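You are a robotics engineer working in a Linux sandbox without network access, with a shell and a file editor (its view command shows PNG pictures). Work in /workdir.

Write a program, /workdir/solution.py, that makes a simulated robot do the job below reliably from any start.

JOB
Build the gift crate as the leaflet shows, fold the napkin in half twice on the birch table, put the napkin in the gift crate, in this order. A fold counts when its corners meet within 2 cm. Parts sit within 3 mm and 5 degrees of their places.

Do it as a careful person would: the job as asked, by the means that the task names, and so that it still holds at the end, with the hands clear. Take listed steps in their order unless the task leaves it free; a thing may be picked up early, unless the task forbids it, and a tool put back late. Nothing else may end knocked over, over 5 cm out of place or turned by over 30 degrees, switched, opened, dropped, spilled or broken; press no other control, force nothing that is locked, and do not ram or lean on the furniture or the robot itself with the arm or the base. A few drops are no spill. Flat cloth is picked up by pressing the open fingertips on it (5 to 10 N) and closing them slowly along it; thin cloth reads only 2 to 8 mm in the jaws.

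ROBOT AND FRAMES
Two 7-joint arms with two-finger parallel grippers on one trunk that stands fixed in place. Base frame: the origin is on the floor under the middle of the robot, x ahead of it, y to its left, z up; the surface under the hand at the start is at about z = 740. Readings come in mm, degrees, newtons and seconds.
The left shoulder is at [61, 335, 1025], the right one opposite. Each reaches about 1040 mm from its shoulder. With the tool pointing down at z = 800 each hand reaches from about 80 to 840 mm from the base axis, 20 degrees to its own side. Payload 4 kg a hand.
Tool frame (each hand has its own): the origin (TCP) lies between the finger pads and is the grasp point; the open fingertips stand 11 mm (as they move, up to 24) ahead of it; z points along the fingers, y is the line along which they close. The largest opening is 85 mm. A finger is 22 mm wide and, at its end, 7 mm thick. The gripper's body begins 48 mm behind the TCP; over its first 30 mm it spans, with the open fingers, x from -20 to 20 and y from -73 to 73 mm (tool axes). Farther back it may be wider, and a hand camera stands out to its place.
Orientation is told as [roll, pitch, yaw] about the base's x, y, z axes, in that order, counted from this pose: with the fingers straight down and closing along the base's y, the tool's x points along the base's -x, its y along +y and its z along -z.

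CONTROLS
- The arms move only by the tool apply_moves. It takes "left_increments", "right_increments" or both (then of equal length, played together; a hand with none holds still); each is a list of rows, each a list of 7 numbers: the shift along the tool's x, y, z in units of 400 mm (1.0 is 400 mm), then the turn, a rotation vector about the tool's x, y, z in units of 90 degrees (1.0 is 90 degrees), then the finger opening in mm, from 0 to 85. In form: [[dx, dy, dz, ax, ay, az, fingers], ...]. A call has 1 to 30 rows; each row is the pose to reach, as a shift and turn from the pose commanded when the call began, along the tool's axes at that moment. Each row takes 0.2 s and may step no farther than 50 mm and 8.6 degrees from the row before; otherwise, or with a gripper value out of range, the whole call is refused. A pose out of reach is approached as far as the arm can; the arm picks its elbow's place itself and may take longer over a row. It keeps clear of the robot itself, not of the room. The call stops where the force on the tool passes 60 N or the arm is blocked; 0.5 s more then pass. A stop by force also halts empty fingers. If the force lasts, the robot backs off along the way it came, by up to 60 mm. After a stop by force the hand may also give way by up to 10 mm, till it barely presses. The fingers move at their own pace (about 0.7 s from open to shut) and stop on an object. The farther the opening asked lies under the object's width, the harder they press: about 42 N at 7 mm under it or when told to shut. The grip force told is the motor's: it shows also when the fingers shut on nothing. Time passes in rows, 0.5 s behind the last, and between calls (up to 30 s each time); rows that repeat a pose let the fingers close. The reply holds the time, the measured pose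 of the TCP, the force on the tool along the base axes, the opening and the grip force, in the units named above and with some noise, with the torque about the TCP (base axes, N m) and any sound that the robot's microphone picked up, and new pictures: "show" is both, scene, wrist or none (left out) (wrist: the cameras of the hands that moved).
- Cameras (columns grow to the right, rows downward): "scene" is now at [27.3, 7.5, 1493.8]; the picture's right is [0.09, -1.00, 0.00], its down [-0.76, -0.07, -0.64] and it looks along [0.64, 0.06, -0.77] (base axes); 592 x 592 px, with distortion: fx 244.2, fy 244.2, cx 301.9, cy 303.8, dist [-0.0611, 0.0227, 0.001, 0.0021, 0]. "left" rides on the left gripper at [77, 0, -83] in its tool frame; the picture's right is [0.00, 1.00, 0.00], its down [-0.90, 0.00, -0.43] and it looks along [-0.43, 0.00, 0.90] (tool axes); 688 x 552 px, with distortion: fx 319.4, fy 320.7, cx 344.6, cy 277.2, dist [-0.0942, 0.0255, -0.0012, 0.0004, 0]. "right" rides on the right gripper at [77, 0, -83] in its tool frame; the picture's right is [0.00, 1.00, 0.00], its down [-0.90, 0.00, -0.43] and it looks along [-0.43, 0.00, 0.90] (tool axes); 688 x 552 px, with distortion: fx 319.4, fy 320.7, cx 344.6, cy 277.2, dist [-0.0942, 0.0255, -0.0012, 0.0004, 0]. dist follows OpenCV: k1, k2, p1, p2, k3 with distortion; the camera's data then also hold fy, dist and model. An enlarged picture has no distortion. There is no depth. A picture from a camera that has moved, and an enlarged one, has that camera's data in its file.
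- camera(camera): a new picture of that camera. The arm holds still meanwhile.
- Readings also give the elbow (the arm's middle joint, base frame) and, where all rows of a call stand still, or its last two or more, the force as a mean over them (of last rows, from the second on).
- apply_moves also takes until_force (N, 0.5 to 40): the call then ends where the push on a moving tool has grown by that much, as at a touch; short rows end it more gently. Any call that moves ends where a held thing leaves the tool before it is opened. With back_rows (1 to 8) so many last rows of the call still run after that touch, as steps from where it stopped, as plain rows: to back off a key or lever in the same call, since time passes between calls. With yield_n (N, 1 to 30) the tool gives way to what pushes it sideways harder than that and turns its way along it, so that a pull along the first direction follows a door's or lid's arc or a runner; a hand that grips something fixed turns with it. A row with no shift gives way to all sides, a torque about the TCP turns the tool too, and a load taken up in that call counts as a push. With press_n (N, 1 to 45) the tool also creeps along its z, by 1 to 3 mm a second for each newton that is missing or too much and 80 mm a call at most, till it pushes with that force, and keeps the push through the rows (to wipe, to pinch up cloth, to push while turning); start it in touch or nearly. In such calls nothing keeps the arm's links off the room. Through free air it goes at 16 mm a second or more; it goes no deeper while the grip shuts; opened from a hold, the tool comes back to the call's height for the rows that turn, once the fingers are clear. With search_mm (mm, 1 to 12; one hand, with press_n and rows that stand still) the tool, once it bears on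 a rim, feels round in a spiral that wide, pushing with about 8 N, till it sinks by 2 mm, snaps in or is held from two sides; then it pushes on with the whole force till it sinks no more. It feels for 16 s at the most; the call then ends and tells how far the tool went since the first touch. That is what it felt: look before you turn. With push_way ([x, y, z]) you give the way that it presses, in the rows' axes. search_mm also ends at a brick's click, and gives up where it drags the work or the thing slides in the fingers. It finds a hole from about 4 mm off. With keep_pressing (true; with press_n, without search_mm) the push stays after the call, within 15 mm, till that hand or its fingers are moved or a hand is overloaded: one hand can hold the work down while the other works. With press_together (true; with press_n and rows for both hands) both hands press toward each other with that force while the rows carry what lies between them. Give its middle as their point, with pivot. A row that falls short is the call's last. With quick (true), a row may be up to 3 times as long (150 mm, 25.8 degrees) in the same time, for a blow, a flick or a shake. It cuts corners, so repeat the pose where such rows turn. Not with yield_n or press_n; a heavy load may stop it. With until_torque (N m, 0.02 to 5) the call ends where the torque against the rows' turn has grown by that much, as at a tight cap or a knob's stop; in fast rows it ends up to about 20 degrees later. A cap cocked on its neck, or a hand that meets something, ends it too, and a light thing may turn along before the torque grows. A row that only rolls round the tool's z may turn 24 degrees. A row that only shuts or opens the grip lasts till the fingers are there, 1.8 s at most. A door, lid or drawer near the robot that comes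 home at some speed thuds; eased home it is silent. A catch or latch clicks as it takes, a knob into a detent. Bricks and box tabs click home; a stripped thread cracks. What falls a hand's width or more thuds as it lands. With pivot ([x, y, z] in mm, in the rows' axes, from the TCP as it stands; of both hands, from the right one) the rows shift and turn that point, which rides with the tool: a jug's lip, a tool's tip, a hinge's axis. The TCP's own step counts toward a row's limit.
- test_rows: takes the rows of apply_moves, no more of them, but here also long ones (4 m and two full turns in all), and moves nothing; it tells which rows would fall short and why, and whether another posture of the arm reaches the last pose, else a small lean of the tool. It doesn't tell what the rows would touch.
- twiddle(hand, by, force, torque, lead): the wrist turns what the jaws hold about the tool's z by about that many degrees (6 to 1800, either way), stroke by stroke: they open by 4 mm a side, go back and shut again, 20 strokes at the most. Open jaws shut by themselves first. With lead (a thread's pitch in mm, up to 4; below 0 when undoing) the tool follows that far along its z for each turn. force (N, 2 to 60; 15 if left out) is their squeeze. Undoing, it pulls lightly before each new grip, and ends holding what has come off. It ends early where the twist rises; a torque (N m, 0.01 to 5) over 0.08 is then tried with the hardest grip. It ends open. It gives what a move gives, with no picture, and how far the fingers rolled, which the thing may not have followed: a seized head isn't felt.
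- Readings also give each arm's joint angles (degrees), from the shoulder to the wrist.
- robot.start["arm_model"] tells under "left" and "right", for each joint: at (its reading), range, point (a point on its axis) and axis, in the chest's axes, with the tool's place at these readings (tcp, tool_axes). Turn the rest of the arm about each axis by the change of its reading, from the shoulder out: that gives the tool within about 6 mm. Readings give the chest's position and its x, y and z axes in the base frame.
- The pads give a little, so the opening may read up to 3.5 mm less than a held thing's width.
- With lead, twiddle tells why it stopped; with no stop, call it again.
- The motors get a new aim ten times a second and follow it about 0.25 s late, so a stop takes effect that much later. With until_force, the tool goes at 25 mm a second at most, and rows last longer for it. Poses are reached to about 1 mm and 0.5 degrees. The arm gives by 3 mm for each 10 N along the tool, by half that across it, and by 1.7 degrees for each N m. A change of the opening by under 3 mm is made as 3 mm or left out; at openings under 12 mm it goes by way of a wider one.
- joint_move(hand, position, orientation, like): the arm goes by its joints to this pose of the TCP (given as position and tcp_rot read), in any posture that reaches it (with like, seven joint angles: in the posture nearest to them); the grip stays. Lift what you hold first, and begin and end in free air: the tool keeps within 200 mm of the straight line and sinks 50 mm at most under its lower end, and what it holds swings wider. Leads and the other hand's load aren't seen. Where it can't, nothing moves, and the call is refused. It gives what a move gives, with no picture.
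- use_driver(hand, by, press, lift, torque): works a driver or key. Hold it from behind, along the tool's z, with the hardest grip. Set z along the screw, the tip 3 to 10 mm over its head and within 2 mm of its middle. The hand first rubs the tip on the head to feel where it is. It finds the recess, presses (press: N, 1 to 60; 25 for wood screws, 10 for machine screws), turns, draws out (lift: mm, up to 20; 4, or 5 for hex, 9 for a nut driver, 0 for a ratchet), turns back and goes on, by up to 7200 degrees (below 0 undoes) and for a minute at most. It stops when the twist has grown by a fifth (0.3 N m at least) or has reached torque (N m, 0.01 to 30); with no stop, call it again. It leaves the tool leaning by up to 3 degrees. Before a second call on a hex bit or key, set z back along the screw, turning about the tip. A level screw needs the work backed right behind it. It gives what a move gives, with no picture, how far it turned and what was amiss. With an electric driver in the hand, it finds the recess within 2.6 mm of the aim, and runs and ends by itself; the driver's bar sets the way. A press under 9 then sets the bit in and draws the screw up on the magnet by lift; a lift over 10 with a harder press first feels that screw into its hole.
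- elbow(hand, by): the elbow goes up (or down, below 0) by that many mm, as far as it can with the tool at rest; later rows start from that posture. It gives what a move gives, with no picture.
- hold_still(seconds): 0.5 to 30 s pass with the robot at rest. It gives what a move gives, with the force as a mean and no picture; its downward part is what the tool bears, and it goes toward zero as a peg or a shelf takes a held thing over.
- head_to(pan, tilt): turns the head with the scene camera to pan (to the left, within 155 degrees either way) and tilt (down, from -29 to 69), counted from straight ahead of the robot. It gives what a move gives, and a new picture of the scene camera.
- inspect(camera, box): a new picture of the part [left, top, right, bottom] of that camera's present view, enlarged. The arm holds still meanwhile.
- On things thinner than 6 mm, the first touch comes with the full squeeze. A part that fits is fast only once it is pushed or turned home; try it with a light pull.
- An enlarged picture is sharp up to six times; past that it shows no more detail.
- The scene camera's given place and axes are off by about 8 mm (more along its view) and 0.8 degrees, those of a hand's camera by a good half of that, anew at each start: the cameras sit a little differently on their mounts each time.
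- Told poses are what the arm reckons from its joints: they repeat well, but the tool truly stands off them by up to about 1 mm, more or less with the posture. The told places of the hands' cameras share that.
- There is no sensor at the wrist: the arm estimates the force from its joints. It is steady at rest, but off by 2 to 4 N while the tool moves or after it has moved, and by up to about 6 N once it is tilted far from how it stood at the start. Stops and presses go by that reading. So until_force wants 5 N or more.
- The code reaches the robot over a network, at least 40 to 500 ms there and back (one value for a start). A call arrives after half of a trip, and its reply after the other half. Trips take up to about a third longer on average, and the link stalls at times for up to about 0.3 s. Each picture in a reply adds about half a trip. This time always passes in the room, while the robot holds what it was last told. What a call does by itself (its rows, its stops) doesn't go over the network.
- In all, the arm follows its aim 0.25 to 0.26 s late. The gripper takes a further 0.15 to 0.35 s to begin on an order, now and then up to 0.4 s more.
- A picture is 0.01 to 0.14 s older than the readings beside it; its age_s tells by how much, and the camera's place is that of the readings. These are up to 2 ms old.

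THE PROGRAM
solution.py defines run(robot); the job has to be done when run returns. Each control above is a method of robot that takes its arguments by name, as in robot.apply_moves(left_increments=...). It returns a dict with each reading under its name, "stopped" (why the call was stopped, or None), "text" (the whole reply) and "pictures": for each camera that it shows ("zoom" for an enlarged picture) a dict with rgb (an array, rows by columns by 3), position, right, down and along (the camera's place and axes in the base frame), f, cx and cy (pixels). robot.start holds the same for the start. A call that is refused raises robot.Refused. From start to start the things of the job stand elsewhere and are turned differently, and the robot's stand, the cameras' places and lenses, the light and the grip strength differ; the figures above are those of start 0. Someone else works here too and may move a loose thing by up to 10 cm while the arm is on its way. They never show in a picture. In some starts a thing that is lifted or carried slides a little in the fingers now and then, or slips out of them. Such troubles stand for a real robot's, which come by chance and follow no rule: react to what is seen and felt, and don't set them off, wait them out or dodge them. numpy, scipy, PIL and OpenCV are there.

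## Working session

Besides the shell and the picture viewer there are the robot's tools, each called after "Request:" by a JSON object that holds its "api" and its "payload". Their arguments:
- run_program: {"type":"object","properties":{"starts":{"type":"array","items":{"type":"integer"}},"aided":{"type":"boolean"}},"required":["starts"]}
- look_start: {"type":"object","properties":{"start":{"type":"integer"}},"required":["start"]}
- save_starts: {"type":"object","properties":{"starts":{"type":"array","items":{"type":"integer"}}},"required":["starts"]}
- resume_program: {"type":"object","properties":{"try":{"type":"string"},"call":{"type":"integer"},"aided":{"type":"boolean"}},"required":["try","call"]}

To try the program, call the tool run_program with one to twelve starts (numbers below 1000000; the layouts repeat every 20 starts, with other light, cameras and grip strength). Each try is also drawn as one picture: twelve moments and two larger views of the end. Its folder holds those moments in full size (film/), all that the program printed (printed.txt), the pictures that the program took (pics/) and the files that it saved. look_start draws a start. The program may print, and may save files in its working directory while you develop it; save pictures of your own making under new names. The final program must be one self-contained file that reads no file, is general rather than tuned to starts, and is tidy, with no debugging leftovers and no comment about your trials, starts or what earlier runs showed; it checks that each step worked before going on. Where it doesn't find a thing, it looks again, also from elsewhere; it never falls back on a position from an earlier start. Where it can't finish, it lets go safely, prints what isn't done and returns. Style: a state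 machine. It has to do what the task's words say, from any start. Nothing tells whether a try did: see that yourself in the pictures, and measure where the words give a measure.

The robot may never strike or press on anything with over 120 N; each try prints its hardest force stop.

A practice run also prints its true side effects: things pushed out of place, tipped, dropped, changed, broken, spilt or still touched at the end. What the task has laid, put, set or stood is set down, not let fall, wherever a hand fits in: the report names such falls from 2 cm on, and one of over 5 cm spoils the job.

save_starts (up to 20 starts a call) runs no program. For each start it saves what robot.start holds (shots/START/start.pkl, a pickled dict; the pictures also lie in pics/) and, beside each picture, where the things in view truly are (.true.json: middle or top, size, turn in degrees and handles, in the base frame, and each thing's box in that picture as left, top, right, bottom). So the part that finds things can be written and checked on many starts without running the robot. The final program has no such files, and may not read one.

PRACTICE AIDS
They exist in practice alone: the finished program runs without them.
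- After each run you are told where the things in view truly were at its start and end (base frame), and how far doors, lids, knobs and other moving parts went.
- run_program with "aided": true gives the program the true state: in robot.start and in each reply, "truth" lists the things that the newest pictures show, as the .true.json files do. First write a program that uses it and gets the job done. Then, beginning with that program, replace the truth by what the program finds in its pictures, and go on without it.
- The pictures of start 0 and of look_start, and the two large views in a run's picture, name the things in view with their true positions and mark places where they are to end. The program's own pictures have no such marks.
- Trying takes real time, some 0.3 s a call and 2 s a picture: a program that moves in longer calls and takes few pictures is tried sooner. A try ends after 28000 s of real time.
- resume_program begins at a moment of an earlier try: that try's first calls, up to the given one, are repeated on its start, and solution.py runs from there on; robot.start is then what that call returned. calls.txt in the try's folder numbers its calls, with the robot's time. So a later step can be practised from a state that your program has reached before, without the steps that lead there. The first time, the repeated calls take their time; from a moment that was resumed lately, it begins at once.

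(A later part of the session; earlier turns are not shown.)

```bash
cd /workdir; cat dev/lib52.py; echo ------; cat dev/e57.py; echo ------; cat src/d_cloth.py; echo -----; cat src/z_run.py
```

```text
def press_read(f,hand,pose,force,opening):
    hand.go(raised(pose,6),opening=opening); hand.feel(*raised(pose,-8),5)
    hand.command([hand.pose]*14,press_n=force); z=hand.tip[2]
    r=f.work.robot.hold_still(seconds=0.5)
    out=(round(z,2),r[hand.side+'_ft_force'],r[hand.side+'_moment'])
    hand.go(raised(pose,10)); return out
def plough3(f,hands,points,outward,yaws,leans,inset=30,margin=10,h=4.5,press=7,lag=1,last=12):
    """the inner finger's face inset from the edge points; the outer one stays on the table"""
    opening=inset+margin; hinge=np.cross(UP,outward); base=[]
    for hand,p,yaw,lean in zip(hands,points,yaws,leans):
        base.append(f.on_table(hand,p,nearest_turn(yaw_of(outward)+90,yaw,180),lean,opening)[1])
    def pose(A,axes,w):
        R=turn(hinge,np.degrees(np.arcsin(h/(w+7)))); ax=R@axes
        return A+R@outward*w/2-ax[:,2]*fingertip_reach(w),ax
    poses=[pose(at_height(p-outward*inset,f.work.table_z+h),ax,opening) for p,ax in zip(points,base)]
    if len(hands)==2:
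        if gap_between(*poses)<-12: raise Trouble('hands too close %.0f'%gap_between(*poses))
        f.hover(poses,opening); f.touch_down(poses,18)
    else:
        f.travel(hands[0],raised(poses[0],40),opening); hands[0].go(raised(poses[0],18),step=15); hands[0].settle(*raised(poses[0],18)); hands[0].feel(*raised(poses[0],-8),5)
    widths=[*np.linspace(opening,last,int(np.clip((opening-last)/3.2,6,18))+1)[1:],last,last,last]+[0.0]*5
    rows={}
    for hand,ax,start in zip(hands,base,poses):
        A=at_height(start[0],0); rows[hand.side+'_increments']=own=[]
        shift=hand.position-pose(A,ax,opening)[0]
        for k,w in enumerate(widths):
            hand.opening=w; p,a=pose(A,ax,max(([opening]*lag+widths)[k],last))
            own.append(hand.row((p+shift,a)))
    reply=f.work.robot.apply_moves(**rows,press_n=press)
    for hand in hands: hand.note(reply)
    dbg('plough',[x.width for x in hands],[x.tip.round(1) for x in hands],tc(f.work.robot),reply['stopped'])
    return base
def transfer8(f,robot,h=3,inset=43,fin=14,press=7,margin=10,lean=35,look=False,dress='pw'):
    L=f.left; C=corners(robot); cloth=f.survey(at_height(C.mean(0)+[75,-70,0],740),200,5); ahead,aside=cloth.ahead,cloth.aside
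    F=np.array([np.median(C[:,0]),np.median(C[:,1])-fin,743])
    ax,=plough3(f,[L],[F],-ahead,[90],[0],inset=inset,h=h,press=press,margin=margin)
    t=L.tip.copy(); crate=f.work.crate; yaw=nearest_turn(crate.yaw,0,90)
    def at(p,a): return L.within_reach(p,a)
    def tilt(s,a=ax,x=ahead): return turn(x,lean*s)@a
    d=(ahead-aside)/2**.5
    L.go(at(t+d*10+UP*30,ax),step=12); dbg('up30',L.width,tc(robot))
    L.go(at(t+d*90+UP*150,tilt(.6)),at(t+d*140+UP*245,tilt(1)),step=14); dbg('hang',L.width,tc(robot))
    if look: spy(robot,L.tip-UP*90,70)
    f.travel(f.right,(f.over_table(400,crate.middle[1]-330,320),tool_axes(-90)),60)
    A,S=heading(yaw),heading(yaw+90); a2=tool_axes(yaw+90)
    def stop(k,hh,s): return at(crate.middle+A*(k-48)+S*(62-k)+UP*hh,tilt(s,a2,A))
    L.go(stop(85,245,1),step=20); L.go(stop(105,195,1),step=14)
    if look: spy(robot,L.tip-UP*90,70)
    L.go(stop(85,160,.85),stop(45,100,.55),stop(12,40,.2),stop(0,8,0),step=12); dbg('down',L.width,tc(robot))
    L.grip(36); L.go(raised(L.pose,80),step=15); dbg('IN',tc(robot),crate.middle,yaw)
    def spot(k,s,hh): return at(crate.middle+A*(k-48)+S*(62-s)+UP*hh,a2)
    for d in dress:
        if d=='p':
            L.go(spot(-12,0,50),opening=0); L.go(spot(-12,0,14),step=12); L.feel(*spot(-12,0,-6),7); L.go(spot(-12,0,50),step=15); dbg('pat',tc(robot))
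        if d=='w':
            L.go(spot(30,0,50),opening=0); L.go(spot(30,0,14),step=12); L.feel(*spot(30,0,-6),5); z=L.tip[2]-crate.middle[2]+3; L.go(spot(30,0,z),spot(-22,0,z),spot(-22,0,50),step=8); dbg('wipe',z,tc(robot))
    f.look_at(crate.middle-A*40+S*50,90,70)
def iron(f,hand,edge,outward,yaw,z,opening=36,squeeze=15,press=6,cover=5,lean=0):
    """outer finger covers the edge by so much"""
    mid=at_height(edge-outward*(cover+opening/2),z); ax=tool_axes(nearest_turn(yaw_of(outward)+90,yaw,180),lean)
    pose=(mid-ax[:,2]*fingertip_reach(opening),ax)
    if dist(hand.tip[:2],mid[:2])>70 or dist(hand.axes,ax)>0.5: f.travel(hand,raised(pose,45),opening)
    else: hand.go(raised(pose,45),opening=opening)
    hand.go(raised(pose,12),step=12); hand.feel(*raised(pose,-8),5)
    down=list(np.linspace(opening,opening-squeeze,int(squeeze/3.2)+1)[1:])
    widths=down+down[-1:]*3+down[::-1][1:]+[opening]*4; rows=[]
    for k,w in enumerate(widths):
        hand.opening=w; v=([opening]+widths)[k]
        rows.append(hand.row((hand.position-outward*(opening-v)/2,hand.axes)))
    hand.note(f.work.robot.apply_moves(**{hand.side+'_increments':rows},press_n=press))
    hand.go(raised(pose,45),step=15); dbg('iron',squeeze,cover,tc(f.work.robot))
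def transfer9(f,robot,h=3,inset=43,q=65,press=7,margin=10,flip=0,look=True,end=50):
    L=f.left; C=corners(robot); cloth=f.survey(at_height(C.mean(0)+[75,-70,0],740),200,5); ahead,aside=cloth.ahead,cloth.aside; mark(robot,'quarter')
    Q=cloth.border(cloth.middle+ahead*45,aside); G=cloth.border(Q-aside*q,ahead,10); off=(G-cloth.middle)@aside
    ax,=plough3(f,[L],[G],ahead,[90],[0],inset=inset,h=h,press=press,margin=margin)
    t=L.tip.copy(); crate=f.work.crate; yaw=nearest_turn(crate.yaw,0,90)
    def at(p,a): return L.within_reach(p,a)
    L.go(at(t-ahead*8+UP*30,ax),step=12); dbg('up30',L.width,tc(robot))
    L.go(at(t-ahead*70+UP*115,ax),at(t-ahead*100+UP*175,ax),step=14); dbg('hang',L.width,tc(robot))
    if look: spy(robot,L.tip-UP*70,60)
    f.travel(f.right,(f.over_table(400,crate.middle[1]-330,320),tool_axes(-90)),60)
    A,S=heading(yaw),heading(yaw+90); a2=tool_axes(yaw+180*flip)
    def stop(k,hh): return at(crate.middle+S*-k+A*off*(1-2*flip)+UP*hh,a2)
    L.go(stop(-160,175),step=20); L.go(stop(-150,130),stop(-96,80),stop(0,55),stop(end-12,36),stop(end,8),step=12); dbg('down',L.width,tc(robot))
    L.grip(36); L.go(raised(L.pose,80),step=15); dbg('IN',tc(robot),crate.middle,yaw)
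    f.look_at(crate.middle,0,130)
def fold2s(f,robot,inset=30,near=45,height=20,over=4,h=2.0,tau=0,margin=10,press=7):
    L=f.left
    cloth=f.survey(f.from_edge(190,f.fold_lane,0),260,3); ahead,aside=cloth.ahead,cloth.aside; mark(robot,'half')
    C=corners(robot); dbg('HALF',tl(),(C[0]-C[3])[:2],(C[1]-C[2])[:2])
    R=(C[1]+C[2])/2; Lf=(C[0]+C[3])/2
    G=cloth.border(at_height(R+ahead*near+aside*20,743),-aside,8); T=at_height(Lf+ahead*near,743)
    ax,=plough3(f,[L],[G],-aside,[180],[0],inset=inset,h=h,press=press,margin=margin)
    a=L.tip.copy(); b=T-aside*(inset-4-over); g=(160-inset)/130; poses=[]
    for s,hh,t in ((0.04,30,0),(0.25,90,0),(0.5,130,0.3),(0.6,122,0.6),(0.8,75,1),(0.93,35,1),(1,0,1)):
        poses.append(L.within_reach(at_height(a+(b-a)*s,740+max(hh*g,height)),turn(ahead,tau*t)@ax))
    L.go(*poses[:3],step=12); dbg('peak',L.width,tc(robot)); spy(robot,L.tip-UP*60,55)
    L.go(*poses[3:],step=12); dbg('over',L.width,tc(robot))
    L.grip(36); t=L.tip.copy()
    L.go(*[L.within_reach(t+aside*d+UP*u,L.axes) for d,u in ((inset-10,3),(inset+5,20),(inset+5,80))],step=10)
    dbg('QUARTER',tc(robot))
------
@scratch
def run(w,f,robot):
    k=[0,1,2,3,6,7,9,10,11,12,14,16].index(w.layout)
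    V=dict(near=[20,45,70][k%3],inset=[30,42][k//3%2]); T=dict(inset=[43,56][k//6],look=False)
    dbg('VAR',w.layout,V,T)
    to_half(w,f); fold2s(f,robot,**V); transfer9(f,robot,**T)
------


# ---------------------------------------------------------------- seeing the napkin

FIELD, STRIPE = 32.5, 7.5       # the check has 8 by 8 yellow fields and white stripes; two stripes are hems
HALF_SIDE = 152.0               # of the napkin as it lies on the table
TRAY_SIZE, TRAY_HEIGHT = np.array([170.0, 200.0]), 16.0


def yellow(view, points):
    """How surely (0 to 1) the points show the napkin's yellow fields."""
    red, blue = view.tints(points)
    return ramp(blue, -0.38, -0.6) * ramp(red, 0.55, 0.45) * view.shows(points)


def table_edge(view, inside, outward, length):
    """How far outward from a point on the table its edge lies: the sharpest drop in brightness."""
    steps = np.arange(0, length, 1.0)
    points = inside + steps[:, None, None] * outward + np.arange(-70, 70, 4.0)[:, None] * np.cross(UP, outward)
    green = view.colours(points)[..., 1]
    drops = np.median((green[:-6] - green[6:]) * view.shows(points[6:]), 1)
    return float(steps[np.argmax(ndimage.gaussian_filter1d(drops, 1.5))] + 3)


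class Tray:
    def __init__(self, middle, yaw):
        self.middle, self.yaw = np.array(middle, float), float(yaw)

    def gap_to(self, points):
        """From the rim outward; below 0 inside."""
        beyond = abs((np.asarray(points) - self.middle) @ turn(UP, self.yaw))[..., :2] - TRAY_SIZE / 2
        return np.linalg.norm(np.maximum(beyond, 0), axis=-1) + np.minimum(beyond.max(-1), 0)


def find_tray(view, about, reach):
    """The tray, full or empty, by its rim against the wood, and the fit (up to 1)."""
    grid = Grid(about - reach - 150, about + reach + 150, about[2], 1.5)
    blue = view.tints(grid.points)[1]
    wood = ramp(blue, -0.06, -0.16) * ramp(blue, -0.62, -0.5) * view.shows(grid.points)
    other = (1 - wood) * view.shows(grid.points)
    shares = np.linspace(-0.8, 0.8, 14)[:, None]
    near = np.linalg.norm(grid.points - about, axis=-1) <= reach
    best = (-1.0, None)
    for yaw in np.arange(-45, 45, 1.5):
        outward = np.repeat([heading(yaw + side)[:2] for side in range(0, 360, 90)], len(shares), 0)
        rim = (outward @ turn(UP, yaw)[:2, :2] + np.tile(shares, (4, 1)) * (outward @ turn(UP, yaw - 90)[:2, :2]))
        rim = rim * TRAY_SIZE / 2 @ turn(UP, -yaw)[:2, :2]
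        fits = near * (slid_mean(other, (rim - 2.5 * outward) / grid.step)
                       + slid_mean(wood, (rim + 3.5 * outward) / grid.step) - 1)
        if fits.max() > best[0]:
            best = (float(fits.max()), Tray(grid.point(peak(fits)), yaw))
    return best[1], best[0]


class Cloth:
    """The napkin in a picture, taken to lie level. The outline runs round its yellow fields."""

    def __init__(self, view, grid, allowed):
        self.view, self.grid = view, grid
        self.yellow = yellow(view, grid.points) * allowed
        fields = ndimage.binary_opening(self.yellow > 0.5, iterations=2).astype(np.uint8)
        disc = cv2.getStructuringElement(cv2.MORPH_ELLIPSE, (int(24 / grid.step) | 1,) * 2)
        joined = cv2.morphologyEx(fields, cv2.MORPH_CLOSE, disc, borderValue=0)
        contours = cv2.findContours(joined, cv2.RETR_EXTERNAL, cv2.CHAIN_APPROX_NONE)[0]
        contour = max(contours, key=cv2.contourArea, default=np.zeros((1, 1, 2), np.int32))
        self.mask = cv2.fillPoly(np.zeros_like(fields), [contour], 1) > 0
        self.depth = (ndimage.distance_transform_edt(self.mask) - ndimage.distance_transform_edt(~self.mask)) * grid.step
        self.area = self.mask.sum() * grid.step ** 2
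        self.middle = grid.points[self.mask].mean(0)
        self.yaw = self.weave()
        self.ahead, self.aside = heading(self.yaw), heading(self.yaw + 90)
        _, _, boxes, middles = cv2.connectedComponentsWithStats(fields * self.mask, connectivity=4)
        sizes = boxes[:, cv2.CC_STAT_AREA] * (grid.step / FIELD) ** 2
        self.fields = self.lattice(grid.point(middles[(sizes > 0.5) & (sizes < 1.3), ::-1]))
        self.count = int(np.isfinite(self.fields[..., 0]).sum())

    def weave(self):
        """The yaw, within 45 degrees of 0, along which the stripes run."""
        along_x, along_y = np.gradient(ndimage.gaussian_filter(self.yellow, 2 / self.grid.step))
        slopes = (along_x + 1j * along_y)[self.mask]
        return float(np.degrees(np.angle((slopes ** 4 / (abs(slopes) ** 2 + 1e-9)).sum())) / 4)

    def lattice(self, middles):
        """The fields' middles in rows (away from the robot) and columns (to its left); NaN where none fits in."""
        best = {}
        for first in np.argsort(np.linalg.norm(middles - self.middle, axis=1))[:6]:
            found, queue = {(0, 0): first}, [(0, 0)]
            for row, column in queue:
                for more_rows, more_columns in ((1, 0), (-1, 0), (0, 1), (0, -1)):
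                    cell = (row + more_rows, column + more_columns)
                    expected = middles[found[row, column]] + 38 * (more_rows * self.ahead + more_columns * self.aside)
                    gaps = np.linalg.norm(middles - expected, axis=1)
                    if cell not in found and gaps.min() < 11 and gaps.argmin() not in found.values():
                        found[cell] = gaps.argmin()
                        queue.append(cell)
            best = max(best, found, key=len)
        fields = np.full((41, 41, 3), np.nan)
        for (row, column), k in best.items():
            fields[row + 20, column + 20] = middles[k]
        seen = np.isfinite(fields[..., 0])
        return fields[seen.sum(1) >= 3][:, seen.sum(0) >= 2]

    def farthest(self, yaw, inset, least_x=0.0):
        """Of the points that lie so far inside the outline, the farthest in a direction."""
        points = self.grid.points[self.depth >= min(inset, self.depth.max())]
        points = points[points[:, 0] >= min(least_x, points[:, 0].max())]
        return points[np.argmax(points @ heading(yaw))]

    def profile(self, image, point, way, steps, half_width):
        """An image's values along a strip, row by row."""
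        aside = np.linspace(-half_width, half_width, 9)[:, None, None] * np.cross(UP, way)
        return self.grid.read(image.astype(np.float32), point + aside + steps[:, None] * way)

    def border(self, point, outward, half_width=14.0):
        """Where the outline lies, seen from a point in the given direction."""
        steps = np.arange(-60, 340, 0.5)
        inside = self.profile(self.mask, point, outward, steps, half_width) > 0.5
        return point + outward * np.percentile(np.where(inside, steps, steps[0]).max(1), 65)

    def size(self, way):
        return dist(self.border(self.middle, way, 40), self.border(self.middle, -way, 40))

    def stripe(self, point, across, reach=19.0):
        """The middle of the white stripe that lies nearest to a point, across the given direction."""
        steps = np.arange(-reach - 6, reach + 6, 0.5)
        white = 1 - np.median(self.profile(self.yellow, point, across, steps, 11), 0)
        rough = steps[np.argmax(ndimage.gaussian_filter1d(white, 5) * (abs(steps) <= reach))]
        return point + across * np.average(steps, weights=white * (abs(steps - rough) < 7) + 1e-9)

    def to_hem(self, way):
        """Of a direction and its opposite, the one in which the napkin ends with a white stripe."""
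        def whiteness(outward):
            starts = self.middle + np.linspace(-0.3, 0.3, 9)[:, None] * np.cross(UP, way) * self.size(np.cross(UP, way))
            edges = np.array([self.border(start, outward, 5) for start in starts])
            return np.median(self.view.tints(edges + outward * 5)[1] - self.view.tints(edges + outward * 14)[1])

        dbg('hem', way, whiteness(way), whiteness(-way))
        return max((way, -way), key=whiteness)

    def still_shows_in(self, view):
        """Whether the napkin lies where it did, as far as another picture shows."""
        points, depth = self.grid.points[::3, ::3], self.depth[::3, ::3]
        brightness, blue = view.colours(points)[..., 0], view.tints(points)[1]
        clear = view.shows(points) & (unit(view.position - points)[..., 2] > 0.6) & (depth > -50)
        clear &= brightness > 0.45 * np.percentile(np.append(brightness[clear], 0), 90)
        wood = np.percentile(np.append(blue[clear & (depth < -14)], -0.2), 70)
        bare = ndimage.binary_opening(clear & (blue > wood - 0.07), np.ones((6, 6))) & (depth > 10)
        stray = ndimage.binary_opening(clear & (yellow(view, points) > 0.5), np.ones((3, 3))) & (depth < -14)
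        dbg('still', bare.sum(), stray.sum())
        return bare.sum() + stray.sum() < 25
-----


# ---------------------------------------------------------------- the job

class Work:
    """The hands, and what is known of the table and the things on it."""

    def __init__(self, robot):
        self.robot = robot
        self.left, self.right = Hand(robot, "left"), Hand(robot, "right")
        self.table_z = 740.0
        self.stand = self.crate = None
        self.progress = "nothing is built"
        self.visits = collections.Counter()

    def note_progress(self, text):
        self.progress = text
        self.visits.clear()
        dbg('==', text, self.right.reply['time_s'])

    def travel(self, hand, pose, lowest, opening=None, balls=HAND_BALLS):
        """To a pose, no lower than given on the way. Goes round the leaflet, and makes wide turns in the open."""
        start, end = ((at_height(p, max(p[2], lowest)), axes) for p, axes in (hand.pose, pose))
        spin = abs(hand.wrist_yaw(end[1]) - hand.wrist_yaw(start[1]))
        stops = [start, end]
        if dist(start[0][:2], end[0][:2]) < 5 and hand.position[2] > pose[0][2] and dist(start[1], end[1]) < 0.1:
            stops = []
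        elif self.stand:
            if spin > 60 and min(dist(p[:2], hand.shoulder[:2]) for p in (start[0], end[0])) < 320:
                open_spot = self.stand.in_front(np.array([450.0, end[0][1], max(start[0][2], end[0][2])]))
                stops = [start, (open_spot, start[1]), (open_spot, end[1]), end]
            gaps = [self.stand.gap_to_hand(*way, balls) for way in [start] + hand.path(stops, 15)]
            if min(gaps) < min(20, gaps[0] - 2, gaps[-1] - 2):
                stops[1:1] = [(self.stand.in_front(start[0]), start[1])]
                stops[-1:-1] = [(self.stand.in_front(end[0]), end[1])]
        hand.go(*stops, pose, opening=opening)

    def measure_crate(self, hand, view, guess, built, reach, pegs=(0, 1, 2, 3)):
        """Takes the crate's pose from its pegs, enlarging them if they are faint. Tells whether they showed."""
        crate, fits = fit_crate([view], guess, built, reach, pegs)
        dbg('crate', crate.middle, round(crate.yaw, 2), fits)
        if np.median(fits) < 0.3 or (len(pegs) == 2 and fits.min() < 0.3):
            zooms = [hand.look_closer(view, np.array([foot, foot + UP * PEG_HEIGHT]), 60)
                     for foot in guess.pegs()[list(pegs)]]
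            crate, fits = fit_crate(zooms, guess, built, reach, pegs)
            dbg('crate zoom', crate.middle, round(crate.yaw, 2), fits)
            if np.sort(fits)[len(pegs) // 4] < 0.22:
                return False
        self.crate = crate
        return True

    def locate_crate(self, hand, built, views=()):
        """Measures the crate from above; where it is not as last seen, looks for it. Returns the last picture."""
        stations = itertools.chain(views, STATIONS[1:] + STATIONS[:1])
        guess, reach = self.crate, 4
        while True:
            if guess:
                yaw = nearest_turn(guess.yaw, hand.wrist_yaw(hand.axes), 90)
                self.travel(hand, (guess.middle + UP * 180, tool_axes(yaw)), self.table_z + CARRY_HEIGHT,
                            min(hand.opening, SLAT_OPENING))
                view = hand.look()
                if self.measure_crate(hand, view, guess, built, reach):
                    return view
            view = next(stations, None)
            if view is None:
                raise Trouble("the crate was not found")
            if not isinstance(view, View):
                self.travel(hand, (np.array(view) + UP * self.table_z, tool_axes(-90)), self.table_z + CARRY_HEIGHT)
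                view = hand.look()
            grid = Grid((200, -500), (720, 280), self.table_z + BASE_HEIGHT, 2.5)
            guess, fit = find_crate(view, grid, built, self.crate.yaw if self.crate else 0.0)
            dbg('find crate', guess.middle, guess.yaw, fit)
            guess, reach = (guess if fit > 0.25 else None), 10

    def make_ready(self):
        """Brings the left hand out of the way and the right arm into its working posture."""
        self.left.rise(1060)
        self.left.go((np.array([400, 420, 1080.0]), tool_axes(40)))
        self.right.rise(1060)
        self.right.take_posture(np.array([450, -380, 1060.0]), -90)
        return Builder(self, Folder(self).get_to_know).get_to_know

    def recover(self):
        return self.make_ready

    def let_go_safely(self):
        """Sets down what the hands hold, opens them and lifts them."""
        holding = [hand for hand in (self.left, self.right) if hand.opening == 0 and hand.width > LEAST_PINCH]
        for hand in holding * 3:
            if not hand.stopped:
                hand.feel(hand.position - UP * np.clip(hand.tip[2] - self.table_z - 4, 0, 120), hand.axes)
        for hand in holding:
            hand.grip(SLAT_OPENING)
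        for hand in (self.left, self.right):
            hand.command(hand.path([raised(hand.pose, max(0.0, self.table_z + 130 - hand.position[2]))], 20))


def run(robot):
    work = Work(robot)
    state = work.make_ready
    try:
        while state:
            work.visits[state.__name__] += 1
            if work.visits[state.__name__] > 8:
                raise Trouble(f"{state.__name__} keeps failing")
            try:
                dbg('-', state.__name__)
                state = state()
            except (Interrupted, robot.Refused) as why:
                dbg('INTERRUPTED', why, st(work.right))
                state = state.__self__.recover
        print("The crate is built and the folded napkin lies in it.")
    except Trouble as trouble:
        dbg('TROUBLE', trouble)
        work.let_go_safely()
        print(f"Not finished: {trouble}; {work.progress}.")
```

```bash
cd /workdir; cat dev/util.py; echo ------; cat dev/lib50.py; echo -----; sed -n 1,90p dev/lib51.py; echo ----; cat dev/var dev/rs dev/mk dev/s2
```

```text
def thing(r,name):
    for t in r.get('truth',[]):
        if t['name']==name and 'centre' in t: return t
def nap(r):
    t=thing(r,'napkin')
    return None if t is None else (np.array(t['own_corners']).astype(int).tolist(),t['top_z'],t['lies_open'])
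def dbg(*a):
    with open('log.txt','a') as f: print(*a,file=f)
def st(h): return f"t={h.reply['time_s']} {h.side} p={h.position} rot={h.reply[h.side+'_tcp_rot']} F={h.reply[h.side+'_ft_force']} w={h.width} q={np.round(h.joints).astype(int).tolist()} stop={h.stopped and h.stopped[:90]}"
np.set_printoptions(precision=2,suppress=True,linewidth=200)
def tc(robot):
    if 'truth' not in robot.start: return ''
    _seen(robot.camera(camera='scene')); return tl()
LAST={}
def _seen(r):
    LAST['r']=r; return r
def tl():
    t=thing(LAST['r'],'napkin')
    if t is None: return 'unseen'
    C=np.array(t['own_corners']); return f"T{C.round().astype(int).tolist()} d03={dist(C[0],C[3]):.0f} d12={dist(C[1],C[2]):.0f} all={max(dist(a,b) for a in C for b in C):.0f}"
def drive(work,state):
    try:
        while state:
            work.visits[state.__name__] += 1
            if work.visits[state.__name__] > 8: raise Trouble(f"{state.__name__} keeps failing")
            try:
                dbg('-', state.__name__); state = state()
            except Interrupted as why:
                dbg('INTERRUPTED', why); state = state.__self__.recover
    except Trouble as trouble:
        dbg('TROUBLE',trouble)
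def restore(robot,built=0):
    w=Work(robot); w.built=built
    c=thing(robot.camera(camera='scene'),'gift crate')
    S=min(SAVED,key=lambda s:dist(s['crate'][0][:2],c['centre'][:2])) if c else SAVED[0]
    w.crate=Crate(*S['crate']); w.stand=Stand(*S['stand']); f=Folder(w)
    if S['mount']:
        w.left.mount=np.array(S['mount']); w.left.cast=np.array(S['cast']); f.near_edge,f.left_edge,f.lane=S['edges']; f.tray=Tray(*S['tray'])
        w.right.mount=np.array(S['mountR']); w.right.cast=np.array(S['castR']); dbg('mount',w.right.mount,w.right.cast)
        dbg('mount L',w.left.mount); dbg('cast',w.left.cast); dbg('edges',*S['edges']); dbg('tray',f.tray.middle,f.tray.yaw)
    return w,f
def spy(robot,P,half=90):
    v=View(robot.camera(camera='scene')['pictures']['scene'])
    u,w=v.project(np.array(P,float)); u=np.clip(u,half,592-half); w=np.clip(w,half,592-half)
    robot.inspect(camera='scene',box=[int(u-half),int(w-half),int(u+half),int(w+half)])
def shake(carry,v,n=2,hold=2):
    rows=[]
    for k in range(n):
        for sg in (1,-1): rows+=[carry.poses(carry.stop+np.r_[np.array(v)*sg,0,0,0])]*hold
    rows+=[carry.poses(carry.stop)]*4
    s=command_all(dict(zip(carry.hands,zip(*rows))),quick=True); dbg('shake',v,hold,s,[h.width for h in carry.hands],tc(carry.hands[0].robot))
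def corners(robot): return np.array(thing(robot.camera(camera='scene'),'napkin')['own_corners'],float)
def unpinch(f,hands,opening,press=5):
    rows=[[0.0]*6+[float(x)] for x in (0,0,*np.arange(12,opening+1,3),opening,opening)]
    r=f.work.robot.apply_moves(**{h.side+'_increments':rows for h in hands},**({'press_n':press} if press else {}))
    for h in hands: h.note(r); h.opening=opening
def mark(robot,name): dbg('MARK',name,robot.hold_still(seconds=0.5)['time_s'])
------
def calibrate_on_pegs(views, crate, built=0):
    """A camera's mount error, from pictures of a crate whose pose is about known, and the pegs' fit in the poorest."""
    values = np.zeros(10)
    for reach in (14, 4, 2):
        seen = [fit_crate([view], crate, built, reach, range(4)) for view in views]
        pixels = [view.project(found.pegs() + UP * PEG_HEIGHT) for view, (found, _) in zip(views, seen)]

        def errors(values):
            tips = Crate(crate.middle + values[6:9], crate.yaw + values[9]).pegs() + UP * PEG_HEIGHT
            for view in views:
                view.set_mount(values[:6])
            missed = [view.project(tips) - found for view, found in zip(views, pixels)]
            return np.concatenate([np.ravel(missed), values / [10, 10, 10, 1, 1, 1, 4, 4, 3, 1]])

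        values = optimize.least_squares(errors, values, loss="cauchy", f_scale=reach / 2).x
        dbg('pegs', values, np.std(errors(values)[:-10]))
    return values[:6], min(fits.mean() for _, fits in seen)


-----
def resumed(body):
    def run(robot):
        w,f=restore(robot); f.fold_lane=max(w.crate.pegs()[:,1].max()+205,230)
        try: body(w,f,robot)
        except (Interrupted,Trouble) as e:
            dbg('int',e); [dbg('int',st(h)) for h in f.hands]
            for h in f.hands: dbg('int',[l for l in h.reply['text'].split('\n') if 'row' in l])
    return run
def plough(f,edge_points,outward,turns,leans,inset=30,margin=10,roll=3,press=7,stages=(0.6,0.3)):
    """still finger's face inset from the edge points; the other comes from outside"""
    opening=inset+margin; yaw=yaw_of(edge_points[0]-edge_points[1]); poses=[]
    base=nearest_turn(yaw_of(outward)+90,yaw,180)
    for hand,p,own,lean in zip(f.hands,edge_points,turns,leans):
        mid=p-outward*(inset-opening/2)
        pos,axes=f.on_table(hand,mid,base+own,lean,opening)
        axes=turn(np.cross(UP,outward),roll)@axes
        poses.append((at_height(mid,f.work.table_z)-axes[:,2]*fingertip_reach(opening),axes))
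    if gap_between(*poses)<-12: raise Trouble('hands too close %.0f'%gap_between(*poses))
    f.hover(poses,opening); f.touch_down(poses,14)
    widths=[*np.linspace(opening,12,int(np.clip((opening-12)/3.2,8,20))+1)[1:],12,12,12]
    rows={h.side+'_increments':[] for h in f.hands}
    for hand,width in itertools.product(f.hands,widths+[0.0]*5):
        hand.opening=width
        rows[hand.side+'_increments'].append(hand.row((hand.position-outward*(opening-max(width,5))/2-hand.axes[:,2]*(fingertip_reach(width)-fingertip_reach(opening)),hand.axes)))
    reply=f.work.robot.apply_moves(**rows,press_n=press)
    for h in f.hands: h.note(reply)
    dbg('plough',[h.width for h in f.hands],[h.tip.round(1) for h in f.hands],tc(f.work.robot))
    f.carry=Carry(*f.hands)
def tilt(carry,angle):
    carry.own_axes=[turn([1,0,0],angle)@a for a in carry.own_axes]
def pat(f,hand,points,yaw=90,force=8):
    for p in points:
        pose=hand.within_reach(at_height(p,f.work.table_z),tool_axes(yaw))
        if dist(hand.tip[:2],p[:2])>60 or hand.opening: f.travel(hand,raised(pose,40),0)
        else: hand.go(raised(pose,30))
        hand.go(raised(pose,12)); hand.feel(*raised(pose,-8),force); hand.go(raised(pose,30))
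def transfer(f,robot,inset=30):
    C=corners(robot); cloth=f.survey(at_height(C.mean(0)+[75,-70,0],740),200,5); ahead,aside=cloth.ahead,cloth.aside
    x=C[:,0]; F=np.array([(x.min()+x.max())/2,np.median(C[:,1])-16,743])
    P=cloth.border(cloth.border(cloth.middle-ahead*55,-aside)+aside*15,-ahead,8)-ahead*4
    dbg('ends',F,P)
    plough(f,[F,P],-ahead,(180,-180),(14,-5),inset=inset); c=f.carry; crate=f.work.crate
    c.go((c.middle+ahead*10+UP*30,),(c.middle+ahead*80+UP*120,),(c.middle+ahead*100+UP*185,)); spy(robot,c.middle-UP*60,50)
    yaw=nearest_turn(crate.yaw,0,90)
    def stop(a,h): return crate.middle+heading(yaw)*a+UP*h, yaw*0.7+90
    c.go((at_height(c.middle,crate.middle[2]+200),),stop(60,200),step=18)
    c.go(stop(72,140)); spy(robot,c.middle-UP*60,50)
    c.go(stop(55,112),stop(10,75),stop(-35,35),stop(-50,7)); dbg('down',tc(robot))
    f.let_go(); dbg('IN',tc(robot),crate.middle,yaw)
    f.travel(f.right,(f.over_table(400,crate.middle[1]-330,320),tool_axes(-90)),60); f.look_at(crate.middle,0,160)
def zfold(f,robot,inset=30,peak=130,short=4):
    cloth=f.survey(f.from_edge(190,f.fold_lane,0),260,3); ahead,aside=cloth.ahead,cloth.aside
    C=corners(robot)
    far_r=cloth.border(cloth.border(cloth.middle-aside*125,ahead)-ahead*14,-aside,8)
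    near_r=np.array([max(C[1,0],C[2,0])+12,(C[1,1]+C[2,1])/2,743]); dx=near_r[0]-(C[1,0]+C[2,0])/2
    plough(f,[far_r,near_r],-aside,(180,0),(4,6),inset=inset); c=f.carry
    x=c.middle[0]; H=f.fold_lane-150
    def at(y,h): return (f.over_table(x,y,h),)
    y0=c.middle[1]
    c.go(at(y0+10,30),at(y0+80,140),at(y0+160,260),at(y0+160,310),step=18); c.go((at(H,310)[0],0),step=18)
    c.go(at(H,298),at(H+30,275),at(H+110,205),at(H+250,110)); spy(robot,c.middle-[0,100,100],60)
    C=corners(robot); E=(C[0]+C[3])/2; dbg('laid',tc(robot))
    c.go(at(E[1]+157,peak)); f.left.look(); f.right.look(); C=corners(robot); E=(C[0]+C[3])/2
    x=E[0]+dx+c.span/2
    c.go(at(E[1]+131,peak-8),at(E[1]+78,75)); f.left.look(); f.right.look()
    c.go(at(E[1]+44,35),at(E[1]+inset-short,8)); dbg('over',tc(robot))
    f.let_go(); dbg('left',tc(robot))
    f.survey(c.middle+[0,50,0],200,5); mark(robot,'quarter')
def transfer2(f,robot,inset=30):
    C=corners(robot); cloth=f.survey(at_height(C.mean(0)+[75,70,0],740),200,5); ahead,aside=cloth.ahead,cloth.aside
    x=C[:,0]; F=np.array([(x.min()+x.max())/2,np.median(C[:,1])+15,743])
    P=cloth.border(cloth.border(cloth.middle-ahead*55,aside)-aside*13,-ahead,8)-ahead*4
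    dbg('ends',F,P)
    plough(f,[P,F],-ahead,(180,-180),(12,-5),inset=inset); c=f.carry; crate=f.work.crate
    c.go((c.middle+ahead*10+UP*30,),(c.middle+ahead*80+UP*120,),(c.middle+ahead*100+UP*200,))
    yaw=nearest_turn(crate.yaw,0,90)
    def stop(a,h): return crate.middle+heading(yaw)*a+UP*h, yaw*0.7+90
    c.go((at_height(c.middle,crate.middle[2]+200),),stop(60,200),step=18)
    c.go(stop(72,140),stop(55,112),stop(10,75),stop(-35,35),stop(-50,7)); dbg('down',tc(robot))
    f.let_go(); dbg('IN',tc(robot),crate.middle,yaw)
    f.travel(f.right,(f.over_table(400,crate.middle[1]-330,320),tool_axes(-90)),60); f.look_at(crate.middle,0,160)
def hang2(f,robot,out=9,opening=50,press=7,leans=(4,-2),lane=290,inset=11,stretch=2):
    cloth = f.survey(f.from_edge(190, f.fold_lane, 0), 260, 3); ahead, aside = cloth.ahead, cloth.aside
    rough = cloth.border(np.nanmean(cloth.fields[:, 3:5].mean(1), 0), ahead)
    shift = cloth.to_hem(aside) * STRIPE / 2
    at_crease, at_hem = (cloth.stripe(rough - ahead * back, aside) + shift for back in (18, HALF_SIDE - 30))
    at_crease = cloth.border(at_crease, ahead) - ahead * inset
    upper = cloth.stripe(at_hem - ahead * 19 + aside * 15, ahead, 10) - aside * 15 - ahead * STRIPE / 2
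    dbg('half','crease',at_crease+ahead*inset,'upper',upper,'strip',round((upper-cloth.border(at_hem,-ahead))@ahead,1))
    mark(robot,'half')
----
# usage: var eN "python assignments" ; builds solution from libs + dev/eN.py
cd /workdir; (cat dev/layouts.py dev/lib38.py $(ls dev/lib5*.py 2>/dev/null) dev/$1.py; echo "$2") > dev/evar.py; bash dev/mk evar
# usage: rs eN runs "assignments"
cd /workdir; (cat dev/layouts.py dev/lib38.py $(ls dev/lib5*.py) dev/$1.py; echo "$3") > dev/evar.py; bash dev/mk evar $2
# usage: mk eN [run to restore from]
cd /workdir; cat src/*.py dev/util.py dev/$1.py > solution.py
if [ -n "$2" ]; then python3 - $2 >> solution.py <<'F'
import sys
exec(open('dev/off.py').read())
out={}
for r in sys.argv[1].split(','):
    s=run_start(r); c=tcrate(s); k=tstand(s); L=open(f'runs/{r}/log.txt').read()
    e=re.search(r'edges (.*)',L); t=re.search(r'tray \[(.*?)\] (\S+)',L)
    out[r]=dict(mountR=run_mount(r).tolist(),castR=[float(x) for x in re.findall(r'\[([^\]]*)\]',[l for l in L.split('\n') if l.startswith('mount [')][0])[-1].split()] if '\nmount [' in '\n'+L else [0.05,-0.1],crate=(c.middle.tolist(),c.yaw),stand=(k.corner.tolist(),yaw_of(k.axes[:,0])),mount=logvec(r,'mount L').tolist() if 'mount L' in L else None,cast=logvec(r,'cast').tolist() if e else None,
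      edges=[float(x) for x in e.group(1).split()] if e else None,tray=([float(x) for x in t.group(1).split()],float(t.group(2))) if t else None)
print('SAVED=',list(out.values()))
F
fi
python3 -c "import solution"
bash /workdir/dev/sh $1 "$2" 190 | sed 's/^plough \(\[[^]]*\]\) \[[^]]*\]/pl \1/; s/ d03=[0-9]* d12=[0-9]*//; s/## runs\///' | grep -v "^$" | cut -c1-${3:-130}
```

```bash
cd /workdir; for s in 162 171 176 167; do echo "## $s"; grep -E "T\[" runs/107_start$s/log.txt | sed 's/array//g' | cut -c1-200; done; cat dev/lib38.py | head -80
```

```text
## 162
survey 55596 32 (6, 6) [375. 379. 742.] -1 266 222 T[[329, 465, 741], [229, 256, 741], [531, 314, 742], [537, 472, 741]] d03=208 d12=308 all=376
survey 72207 44 (7, 8) [345. 350. 742.] 7 271 280 T[[271, 473, 741], [218, 174, 741], [516, 293, 743], [487, 500, 741]] d03=218 d12=321 all=423
survey 86942 63 (8, 8) [394. 330. 742.] 0 298 302 T[[278, 482, 741], [226, 180, 741], [542, 180, 742], [539, 498, 741]] d03=261 d12=316 all=446
pinch [2.0, 2.4] T[[290, 486, 741], [243, 177, 741], [529, 179, 742], [525, 500, 741]] d03=235 d12=286 all=429
carried [385. 336. 926.  90. 288.] [2.0, 2.4] T[[388, 499, 784], [374, 185, 774], [387, 183, 778], [391, 494, 779]] d03=8 d12=14 all=316
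carried [191. 324. 925.  90. 288.] [2.0, 2.4] T[[198, 488, 787], [187, 173, 778], [199, 171, 782], [202, 482, 781]] d03=9 d12=13 all=317
survey 45295 32 (4, 8) [406. 324. 743.] -2 156 303 T[[331, 491, 743], [322, 175, 741], [329, 171, 741], [327, 486, 741]] d03=7 d12=8 all=320
HALF T[[331, 491, 743], [322, 175, 741], [329, 171, 741], [327, 486, 741]] d03=7 d12=8 all=320 [4. 5.] [-7.  4.]
plough [4.1] [([397.8, 194.7, 741.3])] T[[331, 487, 743], [334, 167, 741], [343, 166, 741], [328, 483, 741]] d03=5 d12=9 all=321 None
peak 3.6 T[[331, 488, 743], [343, 295, 867], [349, 298, 868], [328, 483, 741]] d03=6 d12=7 all=230
over 3.6 T[[330, 489, 743], [337, 434, 761], [344, 437, 758], [328, 483, 741]] d03=7 d12=8 all=58
QUARTER T[[330, 488, 742], [327, 506, 743], [333, 495, 756], [328, 483, 741]] d03=5 d12=18 all=23
survey 23021 16 (4, 4) [404. 419. 745.] 0 145 160 T[[330, 488, 742], [327, 506, 743], [333, 495, 756], [328, 483, 741]] d03=5 d12=18 all=23
plough [3.2] [([440.7, 437.9, 742.1])] T[[331, 488, 742], [327, 505, 744], [338, 495, 756], [329, 483, 741]] d03=5 d12=19 all=22 None
up30 3.2 T[[323, 485, 742], [319, 501, 743], [329, 494, 750], [321, 480, 741]] d03=5 d12=14 all=21
hang 3.2 T[[353, 496, 805], [331, 511, 805], [315, 502, 819], [355, 488, 800]] d03=10 d12=23 all=46
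down 3.2 T[[506, 19, 753], [517, 16, 754], [502, 8, 768], [496, 21, 752]] d03=10 d12=22 all=22
IN T[[506, 20, 753], [517, 18, 754], [504, 10, 768], [495, 22, 752]] d03=11 d12=21 all=22 [412. -24. 751.] -12.0
## 171
survey 56191 30 (6, 6) [424. 285. 742.] -1 274 224 T[[368, 393, 741], [279, 164, 741], [572, 228, 763], [583, 354, 766]] d03=220 d12=301 all=359
survey 76850 50 (8, 8) [381. 264. 742.] 7 266 291 T[[271, 396, 744], [244, 89, 739], [552, 179, 742], [516, 423, 741]] d03=247 d12=321 all=431
survey 88130 64 (8, 8) [417. 247. 742.] 1 299 301 T[[251, 404, 742], [252, 95, 741], [568, 100, 742], [563, 416, 741]] d03=312 d12=316 all=447
pinch [1.6, 2.0] T[[268, 413, 742], [268, 92, 741], [554, 96, 742], [549, 416, 741]] d03=281 d12=286 all=429
carried [410. 251. 926.  90. 289.] [1.6, 2.0] T[[416, 413, 783], [402, 98, 776], [416, 100, 780], [419, 408, 779]] d03=7 d12=15 all=315
carried [240. 230. 925.  90. 289.] [1.6, 2.0] T[[252, 393, 786], [244, 78, 779], [254, 80, 783], [255, 386, 781]] d03=9 d12=11 all=315
survey 45346 32 (4, 8) [454. 228. 743.] -2 156 303 T[[379, 395, 742], [369, 77, 741], [377, 76, 741], [376, 389, 741]] d03=7 d12=8 all=319
HALF T[[379, 395, 742], [369, 77, 741], [377, 76, 741], [376, 389, 741]] d03=7 d12=8 all=319 [3. 6.] [-8.  1.]
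plough [4.4] [([445.1,  99.5, 741.2])] T[[379, 394, 743], [379, 74, 741], [388, 76, 741], [376, 389, 741]] d03=6 d12=9 all=320 None
peak 4.4 T[[379, 394, 742], [384, 204, 869], [391, 208, 866], [376, 389, 741]] d03=6 d12=9 all=229
over 4.4 T[[378, 395, 742], [380, 342, 762], [388, 345, 758], [376, 389, 741]] d03=6 d12=9 all=57
QUARTER T[[378, 395, 742], [374, 408, 744], [381, 395, 758], [376, 389, 741]] d03=6 d12=20 all=20
survey 22739 16 (4, 4) [453. 324. 745.] 0 145 159 T[[378, 395, 742], [374, 408, 744], [381, 395, 758], [376, 389, 741]] d03=6 d12=20 all=20
plough [5.6] [([477.8, 340.5, 743.9])] T[[367, 391, 742], [363, 404, 745], [376, 393, 757], [365, 386, 741]] d03=5 d12=21 all=21 None
up30 3.2 T[[368, 393, 741], [366, 407, 743], [380, 400, 753], [366, 387, 741]] d03=6 d12=19 all=23
hang 3.2 T[[397, 403, 810], [368, 412, 810], [367, 411, 830], [412, 390, 806]] d03=20 d12=20 all=55
down 3.2 T[[542, -141, 753], [548, -143, 754], [539, -157, 768], [529, -142, 752]] d03=13 d12=22 all=24
IN T[[542, -140, 753], [548, -142, 754], [540, -156, 768], [529, -141, 752]] d03=13 d12=21 all=25 [ 453. -188.  751.] -4.0
## 176
survey 54913 24 (5, 6) [375. 294. 742.] -1 270 225 T[[334, 389, 741], [273, 169, 741], [526, 226, 742], [541, 368, 741]] d03=208 d12=259 all=334
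survey 68777 36 (6, 8) [341. 265. 742.] 9 269 276 T[[272, 391, 741], [223, 89, 741], [509, 217, 742], [487, 403, 741]] d03=215 d12=313 all=410
survey 87014 63 (8, 8) [393. 249. 742.] 1 298 303 T[[276, 398, 741], [229, 100, 741], [538, 100, 742], [539, 415, 741]] d03=264 d12=309 all=442
pinch [2.1, 2.1] T[[287, 405, 741], [245, 98, 741], [527, 100, 742], [524, 419, 741]] d03=237 d12=282 all=425
carried [383. 255. 926.  90. 289.] [1.7, 2.1] T[[384, 415, 784], [374, 102, 779], [389, 101, 778], [393, 413, 781]] d03=10 d12=15 all=314
carried [190. 230. 925.  90. 289.] [1.7, 2.1] T[[194, 389, 787], [188, 76, 783], [203, 76, 782], [202, 387, 783]] d03=9 d12=15 all=313
survey 45684 32 (4, 8) [405. 228. 743.] -1 157 305 T[[331, 393, 742], [324, 78, 741], [326, 76, 741], [326, 390, 741]] d03=6 d12=3 all=317
HALF T[[331, 393, 742], [324, 78, 741], [326, 76, 741], [326, 390, 741]] d03=6 d12=3 all=317 [5. 3.] [-2.  2.]
plough [3.6] [([396.2, 109.7, 741.1])] T[[330, 388, 742], [346, 75, 741], [350, 77, 741], [327, 387, 741]] d03=3 d12=4 all=313 None
peak 3.6 T[[330, 389, 742], [349, 196, 866], [353, 200, 866], [327, 387, 741]] d03=4 d12=6 all=230
over 3.6 T[[329, 390, 742], [342, 326, 769], [346, 328, 768], [327, 387, 741]] d03=4 d12=5 all=71
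QUARTER T[[329, 390, 741], [332, 406, 742], [334, 390, 753], [327, 387, 741]] d03=4 d12=20 all=20
survey 22119 14 (4, 4) [400. 321. 745.] 0 146 149 T[[329, 390, 741], [332, 406, 742], [334, 390, 753], [327, 387, 741]] d03=4 d12=20 all=20
plough [4.4] [([427.3, 334.4, 741.6])] T[[327, 388, 741], [328, 404, 743], [335, 389, 752], [325, 386, 741]] d03=3 d12=19 all=19 None
up30 4.4 T[[320, 387, 741], [321, 402, 742], [329, 388, 747], [319, 385, 741]] d03=2 d12=17 all=17
hang 4.4 T[[335, 391, 813], [310, 402, 817], [307, 390, 827], [338, 379, 800]] d03=18 d12=16 all=43
down 4.4 T[[468, -140, 752], [479, -143, 752], [466, -152, 762], [453, -138, 752]] d03=15 d12=19 all=26
IN T[[468, -139, 752], [479, -142, 752], [466, -151, 762], [453, -137, 752]] d03=15 d12=19 all=26 [ 396. -196.  751.] 4.0
## 167
survey 67865 13 (4, 4) [383. 276. 742.] -9 286 248 T[[320, 394, 741], [208, 176, 741], [524, 160, 742], [559, 369, 741]] d03=240 d12=316 all=401
survey 82855 60 (8, 8) [355. 264. 742.] 7 292 293 T[[249, 394, 741], [214, 97, 741], [526, 167, 743], [494, 427, 741]] d03=247 d12=320 all=433
survey 90764 63 (8, 8) [387. 252. 742.] 1 305 304 T[[258, 398, 741], [220, 104, 741], [538, 102, 742], [532, 420, 741]] d03=275 d12=318 all=444
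pinch [2.3, 2.3] T[[234, 416, 741], [237, 99, 741], [525, 99, 742], [518, 420, 741]] d03=284 d12=288 all=430
carried [379. 255. 926.  91. 290.] [2.3, 2.3] T[[381, 418, 780], [378, 105, 776], [387, 99, 780], [382, 411, 778]] d03=7 d12=12 all=319
carried [188. 230. 925.  90. 290.] [2.3, 2.3] T[[199, 395, 784], [193, 82, 778], [199, 75, 782], [200, 387, 781]] d03=9 d12=10 all=320
survey 46851 32 (4, 8) [402. 227. 743.] -2 158 310 T[[326, 396, 742], [318, 79, 742], [323, 71, 741], [325, 388, 741]] d03=8 d12=9 all=325
HALF T[[326, 396, 742], [318, 79, 742], [323, 71, 741], [325, 388, 741]] d03=8 d12=9 all=325 [1. 8.] [-5.  8.]
plough [3.0] [([392.7, 105.8, 740.7])] T[[325, 391, 742], [333, 78, 741], [345, 74, 741], [326, 385, 741]] d03=6 d12=13 all=318 None
peak 3.0 T[[325, 391, 742], [339, 198, 857], [349, 198, 853], [326, 385, 741]] d03=6 d12=11 all=225
over 3.0 T[[325, 393, 742], [333, 327, 766], [342, 328, 754], [326, 385, 741]] d03=8 d12=15 all=71
QUARTER T[[325, 393, 742], [324, 396, 744], [331, 386, 760], [326, 385, 741]] d03=8 d12=20 all=20
survey 22680 16 (4, 4) [399. 319. 745.] 0 150 147 T[[325, 393, 742], [324, 396, 744], [331, 386, 760], [326, 385, 741]] d03=8 d12=20 all=20
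plough [3.4] [([440.8, 336.4, 741.5])] T[[326, 394, 742], [325, 396, 747], [338, 390, 758], [328, 386, 741]] d03=8 d12=18 all=20 None
up30 3.4 T[[321, 394, 742], [320, 396, 743], [331, 393, 751], [322, 386, 741]] d03=8 d12=14 all=15
hang 3.4 T[[367, 397, 803], [321, 404, 805], [312, 396, 822], [363, 382, 788]] d03=22 d12=21 all=63
down 3.4 T[[519, -132, 752], [516, -132, 754], [507, -143, 768], [507, -126, 751]] d03=13 d12=20 all=24
IN T[[519, -131, 752], [516, -131, 754], [507, -143, 768], [507, -126, 751]] d03=13 d12=21 all=24 [ 413. -169.  751.] -10.0
def layout(robot):
    c=thing(robot.start,'gift crate') or thing(robot.camera(camera='scene'),'gift crate')
    return min(LAYOUTS,key=lambda s:dist(LAYOUTS[s]['crate'][0][:2],c['centre'][:2]))
def quick(robot,fresh=True):
    w=Work(robot); w.built=0; L,R=w.left,w.right
    if fresh:
        L.rise(1060); L.go((np.array([400, 420, 1080.0]), tool_axes(40)))
        R.rise(1060); R.take_posture(np.array([450, -380, 1060.0]), -90)
    w.layout=layout(robot) if fresh else int(LAY); S=LAYOUTS[w.layout]; w.crate=Crate(*S['crate']); w.stand=Stand(*S['stand']); f=Folder(w)
    f.near_edge,f.left_edge=S['edges']; f.tray=Tray(*S['tray']); crate_end=w.crate.pegs()[:,1].max()+20; f.lane=max(crate_end+215,min(f.left_edge-285,335))
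    if fresh: L.take_posture(f.over_table(430,300,320),90)
    return w,f
def scratch(body,fresh=True):
    def run(robot):
        w,f=quick(robot,fresh)
        try: body(w,f,robot)
        except (Interrupted,Trouble) as e:
            dbg('int',e); [dbg('int',st(h),h.reply[h.side+'_elbow']) for h in f.hands]
            for h in f.hands: dbg('int',[l for l in h.reply['text'].split('\n') if 'row' in l])
            for h in f.hands: h.look()
    return run
def snatch2(f,at,turned,opening,height,to):
    left=f.left; robot=f.work.robot
    ahead, aside = heading(f.tray.yaw), heading(f.tray.yaw + 90)
    crest = f.tray.middle + ahead * at[0] + aside * at[1]
    axes = tool_axes(f.tray.yaw + turned)
    pose = left.within_reach(at_height(crest, f.work.table_z + height),axes)
    f.travel(left, raised(pose, 70), opening); left.go(pose, step=12); left.opening = 0.0
    left.note(robot.apply_moves(left_increments=[[0.0] * 6 + [float(w)] for w in (*range(opening-8,15,-8), 0, 0, 0)]))
    dbg('snatch',at,left.width,left.tip.round(),tc(robot))
    x=f.near_edge+to[0]; y=f.lane+to[1]
    f.pull(f.over_table(*crest[:2],45),f.over_table(*(crest-ahead*70)[:2],35),f.over_table(x,y,25),f.over_table(x,y,5))
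    f.let_go(left,opening=40); dbg('pulled',x,y,tc(robot))
```

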